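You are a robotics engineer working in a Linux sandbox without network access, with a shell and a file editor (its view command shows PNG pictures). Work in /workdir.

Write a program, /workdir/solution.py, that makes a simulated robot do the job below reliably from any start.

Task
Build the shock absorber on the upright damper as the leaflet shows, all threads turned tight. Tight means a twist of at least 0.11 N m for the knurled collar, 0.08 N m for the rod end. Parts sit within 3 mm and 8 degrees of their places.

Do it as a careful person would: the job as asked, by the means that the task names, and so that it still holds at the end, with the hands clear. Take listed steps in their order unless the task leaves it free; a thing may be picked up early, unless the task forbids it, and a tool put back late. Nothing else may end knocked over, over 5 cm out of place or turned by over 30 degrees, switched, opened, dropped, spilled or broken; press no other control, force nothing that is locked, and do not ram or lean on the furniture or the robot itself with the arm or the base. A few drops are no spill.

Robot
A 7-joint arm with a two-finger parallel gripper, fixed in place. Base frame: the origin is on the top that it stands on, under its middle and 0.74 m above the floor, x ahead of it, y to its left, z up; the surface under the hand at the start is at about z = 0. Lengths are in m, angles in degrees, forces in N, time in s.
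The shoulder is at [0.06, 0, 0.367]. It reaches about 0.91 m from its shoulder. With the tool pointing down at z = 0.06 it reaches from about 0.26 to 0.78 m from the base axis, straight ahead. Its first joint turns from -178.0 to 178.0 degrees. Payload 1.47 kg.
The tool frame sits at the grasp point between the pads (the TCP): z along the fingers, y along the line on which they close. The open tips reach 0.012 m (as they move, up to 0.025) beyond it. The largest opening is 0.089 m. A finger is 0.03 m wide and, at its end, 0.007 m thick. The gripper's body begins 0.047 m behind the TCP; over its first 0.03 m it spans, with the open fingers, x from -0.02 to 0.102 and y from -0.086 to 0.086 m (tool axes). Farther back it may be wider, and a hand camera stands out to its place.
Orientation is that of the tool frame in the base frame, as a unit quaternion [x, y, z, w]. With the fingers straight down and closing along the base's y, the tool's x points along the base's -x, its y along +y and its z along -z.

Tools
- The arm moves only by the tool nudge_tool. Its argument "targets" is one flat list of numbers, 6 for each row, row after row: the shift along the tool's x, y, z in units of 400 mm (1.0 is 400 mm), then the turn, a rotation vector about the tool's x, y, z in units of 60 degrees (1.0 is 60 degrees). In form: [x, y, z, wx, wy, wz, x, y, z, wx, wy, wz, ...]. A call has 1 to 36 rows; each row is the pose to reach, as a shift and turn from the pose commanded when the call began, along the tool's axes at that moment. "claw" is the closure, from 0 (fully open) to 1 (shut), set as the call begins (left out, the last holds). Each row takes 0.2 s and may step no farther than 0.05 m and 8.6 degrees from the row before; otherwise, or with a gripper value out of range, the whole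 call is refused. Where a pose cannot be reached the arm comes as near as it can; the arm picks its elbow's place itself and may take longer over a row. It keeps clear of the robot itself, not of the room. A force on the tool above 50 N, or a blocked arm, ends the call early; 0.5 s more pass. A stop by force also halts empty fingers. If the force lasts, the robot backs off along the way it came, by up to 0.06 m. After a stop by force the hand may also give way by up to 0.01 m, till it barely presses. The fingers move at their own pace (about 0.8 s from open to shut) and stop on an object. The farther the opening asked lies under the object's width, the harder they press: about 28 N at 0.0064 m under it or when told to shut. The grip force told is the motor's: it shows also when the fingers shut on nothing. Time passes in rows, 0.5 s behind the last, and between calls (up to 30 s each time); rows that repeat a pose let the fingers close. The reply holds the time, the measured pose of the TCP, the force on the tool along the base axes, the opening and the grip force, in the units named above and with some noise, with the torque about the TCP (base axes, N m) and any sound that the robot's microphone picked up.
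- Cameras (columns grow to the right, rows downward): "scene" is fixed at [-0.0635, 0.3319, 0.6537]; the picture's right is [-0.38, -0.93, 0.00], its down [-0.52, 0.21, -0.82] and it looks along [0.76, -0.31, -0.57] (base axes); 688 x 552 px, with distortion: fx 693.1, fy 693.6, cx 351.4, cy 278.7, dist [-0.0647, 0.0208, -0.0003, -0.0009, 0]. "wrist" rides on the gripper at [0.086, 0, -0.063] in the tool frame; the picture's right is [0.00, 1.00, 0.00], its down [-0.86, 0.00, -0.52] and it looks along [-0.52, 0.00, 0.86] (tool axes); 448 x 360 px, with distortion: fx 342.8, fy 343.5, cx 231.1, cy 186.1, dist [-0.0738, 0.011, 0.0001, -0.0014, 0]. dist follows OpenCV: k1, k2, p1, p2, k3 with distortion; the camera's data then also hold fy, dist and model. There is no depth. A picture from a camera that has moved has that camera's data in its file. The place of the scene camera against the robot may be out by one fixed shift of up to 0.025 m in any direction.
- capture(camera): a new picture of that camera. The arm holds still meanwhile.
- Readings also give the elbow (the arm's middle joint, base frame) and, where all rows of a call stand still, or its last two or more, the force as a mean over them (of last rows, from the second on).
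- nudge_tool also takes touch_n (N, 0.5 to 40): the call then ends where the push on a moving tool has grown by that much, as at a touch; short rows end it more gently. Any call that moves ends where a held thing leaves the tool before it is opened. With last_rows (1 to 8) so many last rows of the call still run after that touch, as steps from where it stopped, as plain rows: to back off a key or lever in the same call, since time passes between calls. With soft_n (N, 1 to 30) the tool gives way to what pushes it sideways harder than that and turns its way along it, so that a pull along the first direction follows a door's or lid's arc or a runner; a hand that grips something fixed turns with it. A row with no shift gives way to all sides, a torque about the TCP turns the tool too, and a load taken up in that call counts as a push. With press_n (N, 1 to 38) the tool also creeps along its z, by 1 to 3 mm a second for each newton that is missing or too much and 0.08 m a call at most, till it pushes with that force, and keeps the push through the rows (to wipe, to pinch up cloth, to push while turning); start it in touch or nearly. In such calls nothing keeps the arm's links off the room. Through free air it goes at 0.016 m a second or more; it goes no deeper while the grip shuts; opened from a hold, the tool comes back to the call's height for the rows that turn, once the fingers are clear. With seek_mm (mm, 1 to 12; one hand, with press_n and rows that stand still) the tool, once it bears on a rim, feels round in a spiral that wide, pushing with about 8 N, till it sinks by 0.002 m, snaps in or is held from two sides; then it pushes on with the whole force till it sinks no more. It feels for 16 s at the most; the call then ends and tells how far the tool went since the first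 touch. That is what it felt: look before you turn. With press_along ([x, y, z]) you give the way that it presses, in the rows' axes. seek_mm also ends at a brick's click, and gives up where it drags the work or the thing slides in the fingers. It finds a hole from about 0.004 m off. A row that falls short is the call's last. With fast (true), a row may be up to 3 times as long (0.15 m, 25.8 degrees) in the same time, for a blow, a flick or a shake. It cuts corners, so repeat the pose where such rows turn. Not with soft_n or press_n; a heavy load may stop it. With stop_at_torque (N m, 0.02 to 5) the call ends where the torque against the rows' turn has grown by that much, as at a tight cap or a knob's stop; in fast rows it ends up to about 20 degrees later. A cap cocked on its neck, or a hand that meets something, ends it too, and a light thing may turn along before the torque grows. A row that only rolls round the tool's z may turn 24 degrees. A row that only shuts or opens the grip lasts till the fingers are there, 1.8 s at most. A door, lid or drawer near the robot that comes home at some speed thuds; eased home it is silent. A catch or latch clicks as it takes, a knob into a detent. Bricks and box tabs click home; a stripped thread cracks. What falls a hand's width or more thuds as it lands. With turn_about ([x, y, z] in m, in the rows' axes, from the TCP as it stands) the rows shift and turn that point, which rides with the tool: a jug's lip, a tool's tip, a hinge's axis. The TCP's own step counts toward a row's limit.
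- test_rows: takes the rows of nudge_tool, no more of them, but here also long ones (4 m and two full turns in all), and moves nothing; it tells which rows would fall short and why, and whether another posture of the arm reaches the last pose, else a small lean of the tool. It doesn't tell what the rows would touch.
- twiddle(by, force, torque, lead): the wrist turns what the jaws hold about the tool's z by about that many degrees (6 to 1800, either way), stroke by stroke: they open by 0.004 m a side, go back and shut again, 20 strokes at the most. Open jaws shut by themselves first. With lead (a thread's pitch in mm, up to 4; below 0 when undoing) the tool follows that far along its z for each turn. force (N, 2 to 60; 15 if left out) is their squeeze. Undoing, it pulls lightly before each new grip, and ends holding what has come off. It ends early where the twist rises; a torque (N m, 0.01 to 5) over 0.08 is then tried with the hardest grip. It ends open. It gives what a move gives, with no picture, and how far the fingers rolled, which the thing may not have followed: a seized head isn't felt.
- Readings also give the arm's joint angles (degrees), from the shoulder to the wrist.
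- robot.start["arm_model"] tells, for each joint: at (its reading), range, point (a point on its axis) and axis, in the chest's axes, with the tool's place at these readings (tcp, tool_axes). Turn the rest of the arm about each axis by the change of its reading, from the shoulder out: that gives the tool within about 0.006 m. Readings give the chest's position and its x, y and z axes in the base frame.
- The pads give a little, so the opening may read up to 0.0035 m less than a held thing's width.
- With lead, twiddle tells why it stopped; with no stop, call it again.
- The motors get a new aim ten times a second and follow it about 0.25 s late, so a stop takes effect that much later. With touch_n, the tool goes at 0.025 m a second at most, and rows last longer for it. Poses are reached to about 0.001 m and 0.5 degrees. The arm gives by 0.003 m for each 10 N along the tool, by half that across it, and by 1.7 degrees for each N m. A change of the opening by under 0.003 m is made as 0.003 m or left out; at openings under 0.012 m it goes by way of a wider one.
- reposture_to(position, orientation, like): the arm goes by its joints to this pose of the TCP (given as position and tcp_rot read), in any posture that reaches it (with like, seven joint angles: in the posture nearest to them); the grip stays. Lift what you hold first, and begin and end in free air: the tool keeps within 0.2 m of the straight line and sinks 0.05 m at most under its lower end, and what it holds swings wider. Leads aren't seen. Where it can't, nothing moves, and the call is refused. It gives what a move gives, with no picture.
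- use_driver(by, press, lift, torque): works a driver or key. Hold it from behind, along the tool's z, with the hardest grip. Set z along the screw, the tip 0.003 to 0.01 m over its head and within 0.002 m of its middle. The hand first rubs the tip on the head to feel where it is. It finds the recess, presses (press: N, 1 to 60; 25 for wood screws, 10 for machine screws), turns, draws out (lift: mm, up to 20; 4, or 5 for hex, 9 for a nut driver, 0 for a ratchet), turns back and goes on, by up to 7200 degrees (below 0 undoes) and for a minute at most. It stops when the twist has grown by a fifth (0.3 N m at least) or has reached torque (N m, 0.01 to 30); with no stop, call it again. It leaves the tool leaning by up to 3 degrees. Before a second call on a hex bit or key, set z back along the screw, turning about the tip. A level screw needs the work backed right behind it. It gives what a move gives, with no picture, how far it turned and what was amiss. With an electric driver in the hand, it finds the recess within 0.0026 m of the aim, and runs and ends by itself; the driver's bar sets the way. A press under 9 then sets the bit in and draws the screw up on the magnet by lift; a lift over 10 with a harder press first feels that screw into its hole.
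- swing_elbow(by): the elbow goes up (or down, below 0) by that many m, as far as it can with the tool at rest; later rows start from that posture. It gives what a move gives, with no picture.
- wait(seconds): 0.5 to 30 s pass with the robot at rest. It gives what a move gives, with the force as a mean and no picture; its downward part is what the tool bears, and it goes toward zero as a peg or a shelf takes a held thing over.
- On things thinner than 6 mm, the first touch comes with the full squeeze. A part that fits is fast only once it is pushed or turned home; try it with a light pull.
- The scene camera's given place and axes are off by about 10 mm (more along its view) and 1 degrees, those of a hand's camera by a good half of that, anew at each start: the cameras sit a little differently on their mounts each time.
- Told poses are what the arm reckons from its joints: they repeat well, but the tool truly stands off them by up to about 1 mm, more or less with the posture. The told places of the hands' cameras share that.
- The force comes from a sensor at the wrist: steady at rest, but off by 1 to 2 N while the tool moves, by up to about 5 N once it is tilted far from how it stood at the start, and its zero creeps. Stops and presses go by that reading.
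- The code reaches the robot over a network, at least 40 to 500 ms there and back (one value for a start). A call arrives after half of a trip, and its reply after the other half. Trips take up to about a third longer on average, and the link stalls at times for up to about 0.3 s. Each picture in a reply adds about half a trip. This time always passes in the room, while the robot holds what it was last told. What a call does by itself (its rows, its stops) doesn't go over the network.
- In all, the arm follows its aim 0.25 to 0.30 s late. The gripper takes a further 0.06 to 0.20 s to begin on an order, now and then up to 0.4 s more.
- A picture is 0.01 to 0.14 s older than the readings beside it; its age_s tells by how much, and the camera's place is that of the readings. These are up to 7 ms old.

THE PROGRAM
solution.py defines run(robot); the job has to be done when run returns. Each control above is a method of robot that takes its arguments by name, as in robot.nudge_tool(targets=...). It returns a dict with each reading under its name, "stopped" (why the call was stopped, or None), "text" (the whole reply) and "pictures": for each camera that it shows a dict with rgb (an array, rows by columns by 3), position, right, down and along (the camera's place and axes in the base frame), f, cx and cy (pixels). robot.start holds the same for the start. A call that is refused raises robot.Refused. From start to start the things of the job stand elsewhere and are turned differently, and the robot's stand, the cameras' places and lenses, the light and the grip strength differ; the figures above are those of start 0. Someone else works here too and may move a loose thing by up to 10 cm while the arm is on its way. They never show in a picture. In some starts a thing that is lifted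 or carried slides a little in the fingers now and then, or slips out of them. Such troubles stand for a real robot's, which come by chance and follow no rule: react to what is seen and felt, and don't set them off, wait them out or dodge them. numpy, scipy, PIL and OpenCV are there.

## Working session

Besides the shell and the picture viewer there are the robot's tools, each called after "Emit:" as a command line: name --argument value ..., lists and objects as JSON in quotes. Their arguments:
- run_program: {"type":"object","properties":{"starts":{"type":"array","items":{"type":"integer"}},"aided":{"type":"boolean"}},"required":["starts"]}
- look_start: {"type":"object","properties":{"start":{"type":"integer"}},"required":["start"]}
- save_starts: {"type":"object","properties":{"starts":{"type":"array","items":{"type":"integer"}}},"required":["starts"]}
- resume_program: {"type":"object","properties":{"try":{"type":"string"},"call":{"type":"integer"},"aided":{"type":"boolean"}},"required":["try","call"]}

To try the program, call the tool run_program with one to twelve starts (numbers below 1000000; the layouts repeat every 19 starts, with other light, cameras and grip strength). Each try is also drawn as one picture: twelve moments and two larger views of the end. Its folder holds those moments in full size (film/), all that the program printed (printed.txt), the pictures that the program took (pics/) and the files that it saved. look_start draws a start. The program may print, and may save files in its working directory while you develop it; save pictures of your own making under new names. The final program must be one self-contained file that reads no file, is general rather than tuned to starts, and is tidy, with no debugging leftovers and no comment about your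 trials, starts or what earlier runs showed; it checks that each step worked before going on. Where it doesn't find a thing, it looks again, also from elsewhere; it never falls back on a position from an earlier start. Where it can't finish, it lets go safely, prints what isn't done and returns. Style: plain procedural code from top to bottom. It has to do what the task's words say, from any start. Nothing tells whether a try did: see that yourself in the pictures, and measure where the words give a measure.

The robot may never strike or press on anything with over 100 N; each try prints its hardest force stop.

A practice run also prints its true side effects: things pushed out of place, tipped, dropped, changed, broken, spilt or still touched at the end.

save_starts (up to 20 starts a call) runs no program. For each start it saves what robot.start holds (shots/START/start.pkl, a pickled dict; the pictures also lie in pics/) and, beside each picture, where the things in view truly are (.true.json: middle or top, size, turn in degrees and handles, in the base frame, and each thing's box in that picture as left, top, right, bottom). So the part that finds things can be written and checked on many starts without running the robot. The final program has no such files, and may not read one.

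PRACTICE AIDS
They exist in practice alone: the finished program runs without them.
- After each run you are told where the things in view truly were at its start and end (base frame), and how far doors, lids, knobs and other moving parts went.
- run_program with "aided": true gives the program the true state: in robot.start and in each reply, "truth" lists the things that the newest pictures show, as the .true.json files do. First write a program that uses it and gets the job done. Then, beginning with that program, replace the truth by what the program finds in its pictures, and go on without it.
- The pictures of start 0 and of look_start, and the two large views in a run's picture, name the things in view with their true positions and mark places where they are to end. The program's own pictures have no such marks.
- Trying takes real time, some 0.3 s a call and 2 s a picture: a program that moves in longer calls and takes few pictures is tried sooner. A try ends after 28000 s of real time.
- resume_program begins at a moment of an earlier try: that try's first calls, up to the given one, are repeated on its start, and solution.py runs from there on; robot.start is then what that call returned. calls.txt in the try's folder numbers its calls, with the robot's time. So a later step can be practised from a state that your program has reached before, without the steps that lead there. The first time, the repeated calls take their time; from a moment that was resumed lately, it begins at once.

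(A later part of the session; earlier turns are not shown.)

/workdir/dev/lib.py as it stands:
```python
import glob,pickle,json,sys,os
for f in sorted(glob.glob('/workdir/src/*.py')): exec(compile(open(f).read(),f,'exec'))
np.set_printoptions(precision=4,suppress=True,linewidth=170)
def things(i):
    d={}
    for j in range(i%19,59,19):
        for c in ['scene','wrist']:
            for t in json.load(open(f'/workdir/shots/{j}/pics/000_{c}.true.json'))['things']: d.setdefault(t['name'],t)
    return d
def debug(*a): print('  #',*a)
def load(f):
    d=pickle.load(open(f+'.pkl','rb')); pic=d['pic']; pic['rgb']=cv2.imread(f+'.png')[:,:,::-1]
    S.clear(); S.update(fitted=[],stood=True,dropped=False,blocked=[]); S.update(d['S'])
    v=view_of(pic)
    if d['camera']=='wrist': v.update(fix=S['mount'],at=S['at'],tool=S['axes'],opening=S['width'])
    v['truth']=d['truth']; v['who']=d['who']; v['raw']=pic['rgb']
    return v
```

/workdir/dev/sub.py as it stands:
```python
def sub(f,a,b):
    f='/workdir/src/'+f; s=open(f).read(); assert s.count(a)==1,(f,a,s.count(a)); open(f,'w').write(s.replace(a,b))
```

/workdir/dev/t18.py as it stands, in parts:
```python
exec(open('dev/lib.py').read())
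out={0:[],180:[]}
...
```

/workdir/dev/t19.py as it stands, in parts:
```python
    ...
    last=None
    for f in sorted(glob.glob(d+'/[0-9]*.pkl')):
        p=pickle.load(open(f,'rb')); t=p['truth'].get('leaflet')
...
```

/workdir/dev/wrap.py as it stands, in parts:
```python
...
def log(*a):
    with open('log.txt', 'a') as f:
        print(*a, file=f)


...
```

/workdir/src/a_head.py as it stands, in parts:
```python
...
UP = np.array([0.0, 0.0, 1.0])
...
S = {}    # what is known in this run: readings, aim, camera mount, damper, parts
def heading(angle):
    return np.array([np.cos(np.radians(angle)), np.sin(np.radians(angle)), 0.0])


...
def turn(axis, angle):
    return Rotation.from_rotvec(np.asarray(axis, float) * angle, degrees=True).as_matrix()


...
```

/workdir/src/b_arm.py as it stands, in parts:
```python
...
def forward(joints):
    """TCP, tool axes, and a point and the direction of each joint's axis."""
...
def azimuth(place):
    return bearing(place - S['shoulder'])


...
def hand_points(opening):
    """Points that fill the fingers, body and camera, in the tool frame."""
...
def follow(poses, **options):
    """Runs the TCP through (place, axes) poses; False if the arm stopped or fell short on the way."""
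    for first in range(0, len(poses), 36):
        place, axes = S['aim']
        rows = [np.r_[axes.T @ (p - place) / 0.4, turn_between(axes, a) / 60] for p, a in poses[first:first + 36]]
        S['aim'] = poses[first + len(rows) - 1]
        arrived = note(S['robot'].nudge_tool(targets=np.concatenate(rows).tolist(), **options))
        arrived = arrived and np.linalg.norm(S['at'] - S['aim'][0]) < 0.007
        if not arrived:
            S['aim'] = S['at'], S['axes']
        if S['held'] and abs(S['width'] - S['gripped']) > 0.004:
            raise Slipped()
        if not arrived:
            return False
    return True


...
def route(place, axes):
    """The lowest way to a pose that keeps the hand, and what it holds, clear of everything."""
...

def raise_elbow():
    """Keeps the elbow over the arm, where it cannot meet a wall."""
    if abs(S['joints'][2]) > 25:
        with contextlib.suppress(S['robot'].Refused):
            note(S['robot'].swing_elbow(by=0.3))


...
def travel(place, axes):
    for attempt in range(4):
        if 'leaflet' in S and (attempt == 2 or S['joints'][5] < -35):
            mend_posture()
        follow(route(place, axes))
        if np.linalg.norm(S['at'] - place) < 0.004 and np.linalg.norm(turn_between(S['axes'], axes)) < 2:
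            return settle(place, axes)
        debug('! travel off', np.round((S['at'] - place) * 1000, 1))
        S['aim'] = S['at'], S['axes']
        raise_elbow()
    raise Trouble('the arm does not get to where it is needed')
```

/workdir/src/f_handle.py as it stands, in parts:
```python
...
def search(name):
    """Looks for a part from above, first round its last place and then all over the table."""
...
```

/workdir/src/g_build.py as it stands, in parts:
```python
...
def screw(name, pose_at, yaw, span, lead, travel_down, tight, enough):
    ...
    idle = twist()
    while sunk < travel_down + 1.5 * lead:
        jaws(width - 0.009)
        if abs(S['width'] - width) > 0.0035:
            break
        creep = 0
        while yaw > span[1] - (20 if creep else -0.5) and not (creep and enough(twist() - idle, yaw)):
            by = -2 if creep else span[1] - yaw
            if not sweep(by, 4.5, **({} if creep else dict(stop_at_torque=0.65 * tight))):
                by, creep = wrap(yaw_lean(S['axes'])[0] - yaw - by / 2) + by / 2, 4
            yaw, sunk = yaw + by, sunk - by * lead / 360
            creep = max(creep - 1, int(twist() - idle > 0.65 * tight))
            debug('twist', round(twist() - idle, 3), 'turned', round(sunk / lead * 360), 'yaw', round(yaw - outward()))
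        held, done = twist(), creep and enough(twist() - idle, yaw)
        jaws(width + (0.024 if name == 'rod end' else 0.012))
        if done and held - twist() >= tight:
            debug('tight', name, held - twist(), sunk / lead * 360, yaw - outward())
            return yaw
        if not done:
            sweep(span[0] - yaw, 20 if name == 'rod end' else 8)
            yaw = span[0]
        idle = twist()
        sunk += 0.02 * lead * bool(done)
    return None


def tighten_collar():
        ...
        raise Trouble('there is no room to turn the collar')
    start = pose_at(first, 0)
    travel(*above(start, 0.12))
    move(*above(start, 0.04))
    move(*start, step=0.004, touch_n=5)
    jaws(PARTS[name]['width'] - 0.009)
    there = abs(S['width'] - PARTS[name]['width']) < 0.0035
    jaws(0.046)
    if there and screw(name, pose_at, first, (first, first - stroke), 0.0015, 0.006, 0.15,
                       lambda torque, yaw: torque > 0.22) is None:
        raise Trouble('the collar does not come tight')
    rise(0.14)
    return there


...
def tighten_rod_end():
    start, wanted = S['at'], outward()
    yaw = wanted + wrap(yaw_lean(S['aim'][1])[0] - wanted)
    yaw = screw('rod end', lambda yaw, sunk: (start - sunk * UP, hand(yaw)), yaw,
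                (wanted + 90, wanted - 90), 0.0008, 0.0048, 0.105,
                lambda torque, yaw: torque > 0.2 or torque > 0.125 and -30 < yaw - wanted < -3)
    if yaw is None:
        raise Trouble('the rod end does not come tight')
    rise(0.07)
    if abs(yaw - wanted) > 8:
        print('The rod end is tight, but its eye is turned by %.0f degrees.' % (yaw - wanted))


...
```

View /workdir/w/m.png

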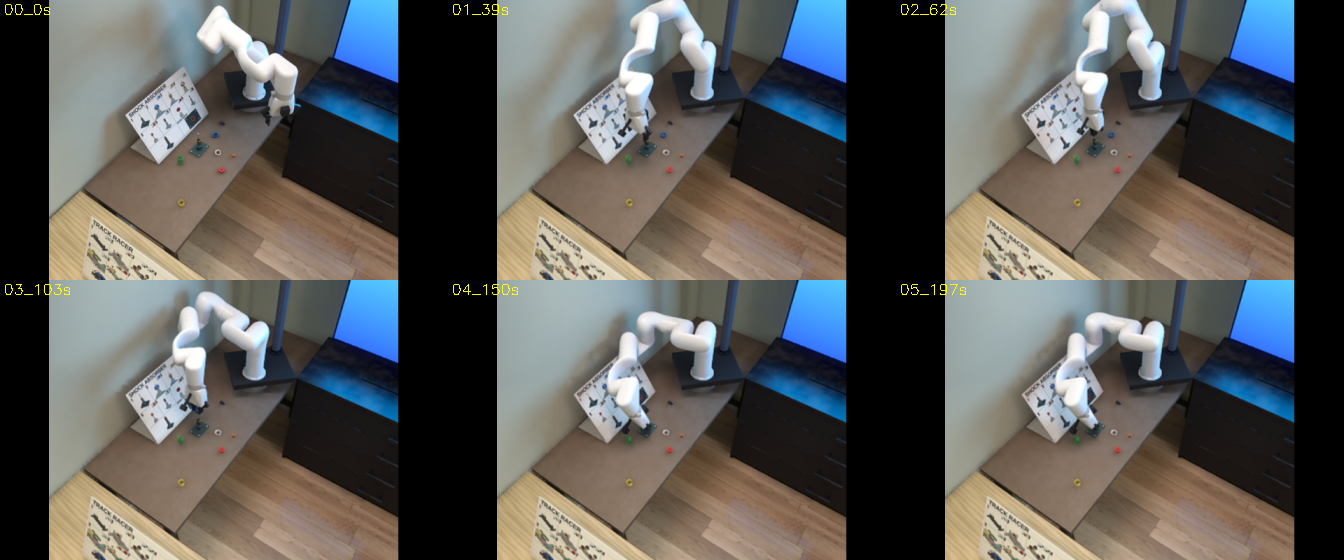

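```bash
cd /workdir && cat > dev/t20.py <<'E'
import re,glob,sys,numpy as np
for d in sorted(x for g in sys.argv[1:] for x in glob.glob('runs/'+g)):
    L=[l for l in open(d+'/log.txt') if ' j [' in l]; J=np.array([re.search(r' j \[(.*?)\]',l)[1].split() for l in L],int)
    sw=['%s:%s>%s'%(L[i].split()[0],J[i-1,[1,2]].tolist() if i else '',J[i,[1,2,6]].tolist()) for i in range(len(L)) if ' swi ' in L[i]]
    el=np.degrees(np.arcsin(np.abs(np.sin(np.radians(J[:,1]))*np.sin(np.radians(J[:,2])))))
    k=el.argmax()
    if el[k]>32: print(d[5:],'side %d at'%el[k],L[k].split()[0],L[k].split()[4][-28:],' '.join(sw[:5]).replace(', ',','))
E
python dev/t20.py '038_*' '04[67]_*' | cut -c1-220; grep " swi " runs/038_start34/log.txt runs/047_start53/log.txt | head -5 | cut -c1-330 | sed 's/ e \[.*w 0/ w 0/'
```

```text
038_start21 side 62 at c339 move<take<stand_up<fetch c145:[11,-37]>[11,-37,2] c165:[-10,-38]>[-10,-38,4] c217:[-11,-44]>[-11,-44,5] c256:[-14,-58]>[-10,-38,3] c277:[-10,-40]>[-10,-40,4]
038_start27 side 56 at c290 travel<take<stand_up<fetch c145:[9,-36]>[9,-36,-61] c168:[6,-52]>[6,-52,-8] c197:[9,-63]>[9,-63,-11] c224:[9,-63]>[9,-63,-11] c244:[8,-63]>[9,-63,-11]
038_start33 side 57 at c365 ep<screw<tighten_rod_end<fit c47:[-66,-30]>[-62,-25,24] c129:[17,-48]>[13,-32,7] c149:[-6,-33]>[-6,-33,2] c172:[-7,-48]>[-7,-48,5] c194:[-10,-63]>[-10,-63,8]
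038_start34 side 81 at c122 eep<screw<tighten_collar<fit c4:[57,129]>[46,134,31] c48:[85,136]>[79,138,48] c132:[84,96]>[22,21,12]
038_start35 side 40 at c1 move<find_damper c4:[-32,-25]>[-30,-18,9] c48:[-63,-28]>[-56,-4,4]
046_start38 side 50 at c280 move<take<stand_up<fetch c124:[39,-31]>[37,-22,-2]
046_start40 side 43 at c273 travel<take<stand_up<fetch c47:[-64,-29]>[-56,-8,8]
046_start42 side 54 at c403 move<take<stand_up<fetch c4:[-34,-31]>[-29,-3,2] c48:[-72,-37]>[-72,-37,40] c255:[-16,-33]>[-15,-33,-2] c291:[-17,-40]>[-17,-40,0] c318:[-20,-51]>[-16,-39,0]
046_start43 side 40 at c2 travel<find_damper 
046_start46 side 59 at c307 move<take<stand_up<fetch c146:[10,-38]>[10,-38,-60] c167:[6,-52]>[6,-52,-7] c208:[10,-66]>[10,-66,-12] c238:[9,-65]>[9,-65,-11] c258:[9,-64]>[9,-64,-11]
047_start43 side 46 at c278 travel<take<stand_up<fetch c1:>[-21,-26,-166] c149:[21,-27]>[21,-27,14] c171:[4,-26]>[5,-26,2] c190:[5,-39]>[5,-39,1] c215:[6,-38]>[6,-38,0]
047_start48 side 45 at c290 move<take<stand_up<fetch c1:>[-21,-15,-146] c182:[11,-30]>[11,-30,-8] c201:[11,-32]>[11,-32,-8] c220:[12,-38]>[12,-38,-9] c240:[11,-37]>[11,-37,-10]
047_start49 side 36 at c231 travel<take<stand_up<fetch c161:[2,26]>[3,26,13] c204:[2,25]>[2,25,13]
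047_start50 side 41 at c300 move<take<stand_up<fetch c236:[12,-25]>[12,-25,-10] c261:[12,-28]>[12,-28,-11]
047_start52 side 61 at c375 ep<screw<tighten_rod_end<fit c126:[-4,-55]>[-4,-55,-56] c151:[-10,-64]>[-10,-64,9] c173:[-6,-33]>[-6,-33,3] c224:[-7,-49]>[-7,-49,4] c243:[-7,-52]>[-7,-52,6]
047_start53 side 65 at c317 move<take<stand_up<fetch c1:>[-21,-36,-172] c51:[-61,-31]>[-61,-31,30] c148:[-28,-104]>[-14,-124,-50] c186:[-11,-116]>[-11,-116,3] c205:[-11,-115]>[-11,-115,3]
047_start56 side 59 at c264 move<take<stand_up<fetch c4:[-32,-25]>[-30,-17,8] c48:[-74,-38]>[-74,-38,41] c126:[-46,-102]>[-16,-152,1] c148:[3,-119]>[3,-119,-19] c176:[5,-117]>[4,-117,-21]
047_start57 side 50 at c275 move<take<stand_up<fetch c1:>[-29,5,160] c127:[38,-25]>[37,-18,0]
runs/038_start34/log.txt:c4 t10 swi 0 raise_elbow<find_damper {'by': 0.3} p [ 253.9 -266.5  369.4] yl -54.1 0.0 w 0.0888 j [-173   46  134  135  -31   82   31]  
runs/038_start34/log.txt:c48 t84 swi 0 raise_elbow<fit {'by': 0.3} p [ 201.6 -249.9  339.3] yl -60.6 -15.0 w 0.0888 j [-175   79  138  155  -53   88   48]  
runs/038_start34/log.txt:c132 t320 swi 0 raise_elbow<fit {'by': 0.3} p [ 319.4 -352.8  189.8] yl -63.0 21.9 w 0.0456 j [-75  22  21 112  -4  69  12]  
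runs/047_start53/log.txt:c1 t2 swi 0 raise_elbow<find_damper {'by': 0.3} p [454.7 -25.2 401.2] yl 179.9 0.1 w 0.089 j [  39  -21  -36  121  -13   76 -172]  
runs/047_start53/log.txt:c51 t92 swi 0 raise_elbow<fit {'by': 0.3} p [ 199.3 -252.2  339.5] yl -60.8 -14.9 w 0.089 j [-22 -61 -31 158 -34  68  30]  
```

```bash
cd /workdir && cat > dev/t21.py <<'E'
# elbow/forearm clearance from wall line and leaflet, per run
exec(open('dev/lib.py').read())
import re
for d in sorted(x for g in sys.argv[1:] for x in glob.glob('runs/'+g)):
    fs=sorted(glob.glob(d+'/[0-9]*.pkl'))
    if len(fs)<16: continue
    S.clear(); S.update(pickle.load(open(fs[16],'rb'))['S']); foot,yaw=S['leaflet']
    L=[l for l in open(d+'/log.txt') if ' j [' in l]; J=np.array([re.search(r' j \[(.*?)\]',l)[1].split() for l in L],float)
    W=[];F=[];A=[]
    for j in J:
        tcp,ax,P,D=forward(j); arm=np.linspace(P[3],P[5],8)
        al,fr,h=((arm-foot)@turn(UP,yaw)).T; sl=np.radians(55)
        W.append(fr.min()); F.append(np.linalg.norm(np.maximum([np.abs(al)-.21,h-.265,fr*np.sin(sl)+h*np.cos(sl)],0),axis=0).min())
        A.append(abs((P[3]-S['shoulder'])@heading(azimuth(P[5])+90)))
    w,f,a=np.argmin(W),np.argmin(F),np.argmax(A); nm=lambda k:L[k].split()[0]+' '+L[k].split()[4].replace('<fit','').replace('<fetch','')[-16:]
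    if W[w]<-.11 or F[f]<.11 or A[a]>.2: print(d[5:],'front %.2f'%W[w],nm(w),'| leaflet %.2f'%F[f],nm(f),'| aside %.2f'%A[a],nm(a))
E
python dev/t21.py '038_*' '04[67]_*'
```

```text
038_start21 front -0.08 c398 <tighten_rod_end | leaflet 0.24 c321 ve<take<stand_up | aside 0.21 c398 <tighten_rod_end
038_start27 front -0.10 c1 move<find_damper | leaflet 0.24 c128 w<tighten_collar | aside 0.21 c295 ve<take<stand_up
038_start33 front -0.14 c365 <tighten_rod_end | leaflet 0.19 c221 move<take | aside 0.24 c365 <tighten_rod_end
038_start34 front -0.12 c56 move<take | leaflet 0.15 c129 w<tighten_collar | aside 0.29 c46 overviews<survey
038_start35 front -0.14 c1 move<find_damper | leaflet 0.22 c111 w<tighten_collar | aside 0.22 c1 move<find_damper
038_start36 front -0.07 c181 travel<inspect | leaflet 0.11 c189 move<take | aside 0.08 c272 et_down<stand_up
046_start38 front -0.03 c1 move<find_damper | leaflet 0.21 c131 move<take | aside 0.20 c280 ve<take<stand_up
046_start40 front 0.00 c2 avel<find_damper | leaflet 0.22 c260 ve<take<stand_up | aside 0.21 c45 overviews<survey
046_start42 front -0.02 c438 <tighten_rod_end | leaflet 0.24 c226 w<tighten_collar | aside 0.26 c46 overviews<survey
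046_start46 front -0.03 c45 overviews<survey | leaflet 0.23 c130 w<tighten_collar | aside 0.22 c307 ve<take<stand_up
047_start52 front -0.15 c375 <tighten_rod_end | leaflet 0.20 c250 move<take | aside 0.24 c375 <tighten_rod_end
047_start53 front -0.05 c317 ve<take<stand_up | leaflet 0.17 c314 ve<take<stand_up | aside 0.20 c49 overviews<survey
047_start56 front -0.02 c108 w<tighten_collar | leaflet 0.18 c155 move<take | aside 0.27 c48 raise_elbow
047_start57 front 0.05 c1 lbow<find_damper | leaflet 0.21 c133 move<take | aside 0.20 c275 ve<take<stand_up
```

```bash
cd /workdir && python - <<'E'
exec(open('dev/lib.py').read())
for f,j in (('038_start34/016',[-116,88,79,106,-74,94,49]),('038_start36/023',[24,63,12,70,-16,58,-11])):
    S.clear(); S.update(pickle.load(open('runs/'+f+'.pkl','rb'))['S']); foot,yaw=S['leaflet']
    tcp,ax,P,D=forward(np.array(j,float)); R=turn(UP,yaw)
    print(f); print(np.round(np.c_[(np.vstack([P[3:],tcp])-foot)@R*1000, np.vstack([D[3:],ax[:,2]])@R*100]).astype(int).tolist())
    knee=P[4]+((P[3]-P[4])@D[4])*D[4]; flange=tcp-.2*ax[:,2]
    def gap(pts):
        al,fr,h=((pts-foot)@R).T; sl=np.radians(55)
        return np.round(np.linalg.norm(np.maximum([np.abs(al)-.21,h-.265,fr*np.sin(sl)+h*np.cos(sl)],0),axis=0)*1000).astype(int)
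    print('fore',gap(np.linspace(knee,P[5],6)),'wrist',gap(np.linspace(P[5],P[6],3)),'tool',gap(np.linspace(P[6],flange,4)), 'hand',gap(tcp+hand_points(.03)@ax.T).min())
E
```

```text
038_start34/016
[[-260, -88, 367, 17, 9, 98], [59, 41, 300, 80, 56, -19], [59, 41, 300, -50, 82, 29], [82, 93, 191, -38, 10, -92], [26, 108, 53, -38, 10, -92]]
fore [133 140 153 169 188 208] wrist [208 196 186] tool [186 194 201 209] hand 76
038_start36/023
[[-60, 7, 454, 35, 92, 19], [236, -71, 283, 73, -14, -66], [236, -71, 283, 17, 98, -2], [294, -84, 175, -17, 1, -99], [269, -82, 27, -17, 1, -99]]
fore [369 313 258 204 152 109] wrist [109  88  90] tool [ 90  96 103 110] hand 18
```

```bash
cd /workdir && python - <<'E'
exec(open('dev/sub.py').read())
sub('b_arm.py','''where it cannot meet a wall."""
    if abs(S['joints'][2]) > 25:
''','''where it meets neither a wall nor the leaflet."""
    across = heading(azimuth(S['at'] - 0.25 * S['axes'][:, 2]) + 90)
    if abs((forward(S['joints'])[2][3] - S['shoulder']) @ across) > 0.07:
''')
sub('b_arm.py','''        S['aim'] = S['at'], S['axes']
        raise_elbow()
''','''        S['aim'] = S['at'], S['axes']
''')
sub('b_arm.py','''        follow(route(place, axes))
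''','''        follow(route(place, axes))
        raise_elbow()
''')
sub('d_find.py','''        raise_elbow()
        pose =''','''        pose =''')
sub('g_build.py','''            raise_elbow()
''','')
sub('g_build.py','''            yaw = span[0]
''','''            yaw = span[0]
            raise_elbow()
''')
sub('g_build.py',"stop_at_torque=0.65 * tight","stop_at_torque=0.55 * tight")
sub('g_build.py',"idle > 0.65 * tight","idle > 0.55 * tight")
sub('g_build.py',"0.0015, 0.006, 0.15,","0.0015, 0.006, 0.19,")
sub('g_build.py',"torque > 0.22)","torque > 0.24)")
sub('g_build.py',"0.0048, 0.105,","0.0048, 0.12,")
sub('g_build.py',"torque > 0.125 and","torque > 0.13 and")
E
sh dev/build.sh; git -C /workdir status >/dev/null 2>&1; cp -r src /tmp/src_048
```

```text
(no output)
```

Emit:
run_program --starts '[34,52,56,1001,1002,1003,1004,1005]' --aided true

```text
start 34: the program ran to its end; ended at 611 s after 320 calls; force stops 0; side effects: none; picture: runs/048_start34/film.png
truly, at the start (base frame, m): short spring middle [0.611, -0.468, 0.011], turned 16.0 degrees; spring divider middle [0.356, -0.254, 0.005], turned 118.0 degrees; bump stop middle [0.391, -0.181, 0.007], turned -51.0 degrees; long spring middle [0.382, -0.445, 0.024], turned -30.0 degrees; spring cup middle [0.467, -0.256, 0.006], turned -143.0 degrees; knurled collar middle [0.239, -0.247, 0.005], turned 54.0 degrees; rod end middle [0.163, -0.196, 0.006], turned -58.0 degrees
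truly, at the end (base frame, m): short spring middle [0.315, -0.343, 0.052], turned 8.0 degrees; spring divider middle [0.314, -0.343, 0.065], turned 123.0 degrees; long spring middle [0.314, -0.343, 0.09], turned -22.0 degrees; spring cup middle [0.314, -0.343, 0.116], turned -154.0 degrees; knurled collar middle [0.315, -0.343, 0.037], turned 86.0 degrees; rod end middle [0.163, -0.196, 0.006], turned -58.0 degrees; leaflet middle [0.156, -0.473, 0.133], turned 135.0 degrees
Stopped, because the rod end was not found within reach. Not done: rod end.

start 52: the program ran to its end; ended at 789 s after 402 calls; force stops 0; side effects: none; picture: runs/048_start52/film.png
truly, at the start (base frame, m): short spring middle [0.364, -0.353, 0.011], turned 107.0 degrees; spring divider middle [0.214, -0.226, 0.005], turned -49.0 degrees; bump stop middle [0.294, -0.168, 0.007], turned -19.0 degrees; long spring middle [0.376, -0.241, 0.024], turned 147.0 degrees; spring cup middle [0.298, -0.329, 0.006], turned 96.0 degrees; knurled collar middle [0.337, -0.117, 0.005], turned 22.0 degrees; rod end middle [0.479, -0.254, 0.006], turned -147.0 degrees; leaflet middle [0.176, -0.41, 0.133], turned 134.0 degrees
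truly, at the end (base frame, m): short spring middle [0.314, -0.272, 0.052], turned 122.0 degrees; spring divider middle [0.314, -0.272, 0.065], turned -38.0 degrees; bump stop middle [0.315, -0.273, 0.088], turned -39.0 degrees; long spring middle [0.314, -0.272, 0.09], turned 111.0 degrees; spring cup middle [0.315, -0.272, 0.116], turned 86.0 degrees; knurled collar middle [0.315, -0.272, 0.037], turned 0.0 degrees; rod end middle [0.315, -0.272, 0.138], turned 135.0 degrees; leaflet middle [0.176, -0.41, 0.133], turned 134.0 degrees
The shock absorber is built.

start 56: the program ran to its end; ended at 854 s after 383 calls; force stops 0; side effects: none; picture: runs/048_start56/film.png
truly, at the start (base frame, m): short spring middle [0.189, -0.268, 0.011], turned -166.0 degrees; spring divider middle [0.245, -0.434, 0.005], turned 100.0 degrees; bump stop middle [0.422, -0.276, 0.007], turned -30.0 degrees; long spring middle [0.24, -0.234, 0.024], turned 94.0 degrees; spring cup middle [0.311, -0.25, 0.006], turned -28.0 degrees; knurled collar middle [0.33, -0.43, 0.005], turned -72.0 degrees; rod end middle [0.33, -0.195, 0.006], turned -50.0 degrees
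truly, at the end (base frame, m): short spring middle [0.244, -0.343, 0.052], turned -108.0 degrees; spring divider middle [0.244, -0.343, 0.065], turned -1.0 degrees; bump stop middle [0.244, -0.343, 0.088], turned -37.0 degrees; long spring middle [0.243, -0.343, 0.09], turned 101.0 degrees; spring cup middle [0.244, -0.343, 0.116], turned 1.0 degrees; knurled collar middle [0.244, -0.343, 0.037], turned -56.0 degrees; rod end middle [0.244, -0.343, 0.138], turned -46.0 degrees; leaflet middle [0.086, -0.473, 0.133], turned 135.0 degrees
The shock absorber is built.

start 1001: the program ran to its end; ended at 869 s after 355 calls; force stops 0; side effects: none; picture: runs/048_start1001/film.png
truly, at the start (base frame, m): short spring middle [0.509, 0.407, 0.011], turned 145.0 degrees; spring divider middle [0.316, 0.334, 0.005], turned 127.0 degrees; bump stop middle [0.418, 0.385, 0.007], turned -103.0 degrees; long spring middle [0.224, 0.336, 0.024], turned 6.0 degrees; spring cup middle [0.481, 0.454, 0.006], turned -133.0 degrees; knurled collar middle [0.277, 0.261, 0.005], turned -116.0 degrees; rod end middle [0.345, 0.421, 0.006], turned -107.0 degrees; leaflet middle [0.508, 0.121, 0.133], turned -135.0 degrees
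truly, at the end (base frame, m): short spring middle [0.378, 0.279, 0.052], turned 152.0 degrees; spring divider middle [0.378, 0.279, 0.065], turned 60.0 degrees; bump stop middle [0.379, 0.279, 0.088], turned -125.0 degrees; long spring middle [0.378, 0.279, 0.09], turned -13.0 degrees; spring cup middle [0.378, 0.279, 0.116], turned -135.0 degrees; knurled collar middle [0.378, 0.279, 0.037], turned -113.0 degrees; rod end middle [0.378, 0.279, 0.138], turned -135.0 degrees; leaflet middle [0.508, 0.121, 0.133], turned -135.0 degrees
The shock absorber is built.

start 1002: the program ran to its end; ended at 913 s after 379 calls; force stops 0; side effects: none; picture: runs/048_start1002/film.png
truly, at the start (base frame, m): short spring middle [0.364, -0.353, 0.011], turned 107.0 degrees; spring divider middle [0.214, -0.226, 0.005], turned -49.0 degrees; bump stop middle [0.294, -0.168, 0.007], turned -19.0 degrees; long spring middle [0.376, -0.241, 0.024], turned 147.0 degrees; spring cup middle [0.298, -0.329, 0.006], turned 96.0 degrees; knurled collar middle [0.337, -0.117, 0.005], turned 22.0 degrees; rod end middle [0.479, -0.254, 0.006], turned -147.0 degrees; leaflet middle [0.176, -0.41, 0.133], turned 134.0 degrees
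truly, at the end (base frame, m): short spring middle [0.315, -0.272, 0.052], turned 116.0 degrees; spring divider middle [0.315, -0.272, 0.065], turned -33.0 degrees; bump stop middle [0.315, -0.272, 0.088], turned -23.0 degrees; long spring middle [0.315, -0.272, 0.09], turned 110.0 degrees; spring cup middle [0.315, -0.272, 0.116], turned 87.0 degrees; knurled collar middle [0.315, -0.272, 0.037], turned 1.0 degrees; rod end middle [0.315, -0.272, 0.138], turned -43.0 degrees; leaflet middle [0.176, -0.41, 0.133], turned 134.0 degrees
The shock absorber is built.

start 1003: the program ran to its end; ended at 866 s after 410 calls; force stops 0; side effects: none; picture: runs/048_start1003/film.png
truly, at the start (base frame, m): short spring middle [0.611, -0.468, 0.011], turned 16.0 degrees; spring divider middle [0.356, -0.254, 0.005], turned 118.0 degrees; bump stop middle [0.391, -0.181, 0.007], turned -51.0 degrees; long spring middle [0.382, -0.445, 0.024], turned -30.0 degrees; spring cup middle [0.467, -0.256, 0.006], turned -143.0 degrees; knurled collar middle [0.239, -0.247, 0.005], turned 54.0 degrees; rod end middle [0.163, -0.196, 0.006], turned -58.0 degrees
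truly, at the end (base frame, m): short spring middle [0.315, -0.343, 0.052], turned 1.0 degrees; spring divider middle [0.315, -0.343, 0.065], turned 121.0 degrees; bump stop middle [0.315, -0.343, 0.088], turned -68.0 degrees; long spring middle [0.314, -0.343, 0.09], turned -17.0 degrees; spring cup middle [0.314, -0.343, 0.116], turned -152.0 degrees; knurled collar middle [0.315, -0.343, 0.037], turned 87.0 degrees; rod end middle [0.315, -0.343, 0.138], turned 135.0 degrees; leaflet middle [0.156, -0.473, 0.133], turned 135.0 degrees
The shock absorber is built.

start 1004: the program ran to its end; ended at 786 s after 376 calls; force stops 0; side effects: none; picture: runs/048_start1004/film.png
truly, at the start (base frame, m): short spring middle [0.549, 0.007, 0.011], turned 93.0 degrees; spring divider middle [0.44, 0.07, 0.005], turned 37.0 degrees; bump stop middle [0.608, 0.016, 0.007], turned 126.0 degrees; long spring middle [0.392, 0.016, 0.024], turned -169.0 degrees; spring cup middle [0.616, 0.067, 0.006], turned 57.0 degrees; knurled collar middle [0.31, 0.067, 0.005], turned 4.0 degrees; rod end middle [0.429, 0.161, 0.006], turned 176.0 degrees; leaflet middle [0.366, -0.179, 0.133], turned 180.0 degrees
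truly, at the end (base frame, m): short spring middle [0.465, -0.02, 0.052], turned 105.0 degrees; spring divider middle [0.465, -0.02, 0.065], turned -15.0 degrees; bump stop middle [0.465, -0.02, 0.088], turned 130.0 degrees; long spring middle [0.466, -0.02, 0.09], turned 179.0 degrees; spring cup middle [0.465, -0.02, 0.116], turned 50.0 degrees; knurled collar middle [0.465, -0.02, 0.037], turned -15.0 degrees; rod end middle [0.465, -0.02, 0.138], turned 1.0 degrees; leaflet middle [0.366, -0.179, 0.133], turned 180.0 degrees
The shock absorber is built.

start 1005: the program ran to its end; ended at 832 s after 355 calls; force stops 0; side effects: none; picture: runs/048_start1005/film.png
truly, at the start (base frame, m): short spring middle [0.431, 0.414, 0.011], turned 75.0 degrees; spring divider middle [0.356, 0.241, 0.005], turned -135.0 degrees; bump stop middle [0.599, 0.316, 0.007], turned -125.0 degrees; long spring middle [0.349, 0.415, 0.024], turned -153.0 degrees; spring cup middle [0.503, 0.487, 0.006], turned 42.0 degrees; knurled collar middle [0.272, 0.226, 0.005], turned -53.0 degrees; rod end middle [0.563, 0.423, 0.006], turned 130.0 degrees; leaflet middle [0.429, 0.107, 0.133], turned -130.0 degrees
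truly, at the end (base frame, m): short spring middle [0.414, 0.315, 0.052], turned 69.0 degrees; spring divider middle [0.413, 0.315, 0.065], turned -94.0 degrees; bump stop middle [0.414, 0.314, 0.088], turned -130.0 degrees; long spring middle [0.413, 0.314, 0.09], turned -154.0 degrees; spring cup middle [0.413, 0.315, 0.116], turned 39.0 degrees; knurled collar middle [0.414, 0.315, 0.037], turned -60.0 degrees; rod end middle [0.414, 0.315, 0.138], turned -134.0 degrees; leaflet middle [0.433, 0.104, 0.133], turned -131.0 degrees
The shock absorber is built.
```

```bash
cd /workdir && python dev/sum.py runs/048_* | grep -v "^    knr" | sed -E 's/ \| (shg|spr|bup|log|spp) -?0\.[0-9]//g' | cut -c1-420; python dev/t21.py '048_*'; grep -c " swi " runs/048_*/log.txt | tr '\n' ' '
```

```text
== 048_start34 c320 t611 Stopped, because the rod end was not found within reach. Not done: rod end.
    C 0.291 1432.479 -7.479 | SLIDE@035 [ 0.4 -0.1 -0.5] tilt 3 | SLIDE@036 [ 0.1 -0.2 -0.8] tilt 3
== 048_start52 c402 t789 The shock absorber is built.
    C 0.367 1454.382 89.117 | ! across 0.8 | ! back -0.01 -1.4 | R 0.279 2160.928 -1.899
== 048_start56 c383 t854 The shock absorber is built.
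    C 0.362 1456.217 94.278 | ! across 0.9 | ! back -0.01 -1.0 | R 0.309 2161.699 -2.619
== 048_start1001 c355 t869 The shock absorber is built.
    C 0.285 1450.175 -25.175 | ! across -0.7 | ! back -0.01 -1.4 | R 0.459 2162.741 -4.068
== 048_start1002 c379 t913 The shock absorber is built.
    SLIDE@016 [-0.1 -1.2 -1.3] tilt 0 | ! slide knurled collar -2.2 | C 0.369 1453.559 -30.559 | ! across 1.2 | ! back -0.01 -0.8 | R 0.369 2161.443 -2.397
== 048_start1003 c410 t866 The shock absorber is built.
    C 0.360 1433.199 -7.699 | c137 t316 nud 2 move<take<fetch<fit STOP stopped in row 2: the held thing left the tool; the commanded pos | ! slipped short spring [ 614. -468.  105.] | ! across 0.3 | ! back -0.01 -1.5 | R 0.300 2161.005 -2.146
== 048_start1004 c376 t786 The shock absorber is built.
    C 0.255 1440.383 -15.883 | ! across 0.9 | SLIDE@042 [-0.4  1.1  2.5] tilt 0 | ! slide rod end 1.8 | ! back -0.02 -1.0 | R 0.420 2162.125 -3.062
== 048_start1005 c355 t832 The shock absorber is built.
    C 0.344 1439.144 -9.644 | ! slide spring divider 1.8 | ! across -1.3 | SLIDE@041 [-0.1  0.   1.9] tilt 0 | ! back -0.02 -1.2 | R 0.400 2162.009 -2.898
048_start1005 front -0.07 c167 travel<inspect | leaflet 0.10 c175 jaws<take | aside 0.07 c256 travel<inspect
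048_start34 front -0.05 c3 avel<find_damper | leaflet 0.22 c60 move<take | aside 0.23 c3 avel<find_damper
runs/048_start1001/log.txt:2 runs/048_start1002/log.txt:7 runs/048_start1003/log.txt:7 runs/048_start1004/log.txt:6 runs/048_start1005/log.txt:3 runs/048_start34/log.txt:18 runs/048_start52/log.txt:9 runs/048_start56/log.txt:15 
```

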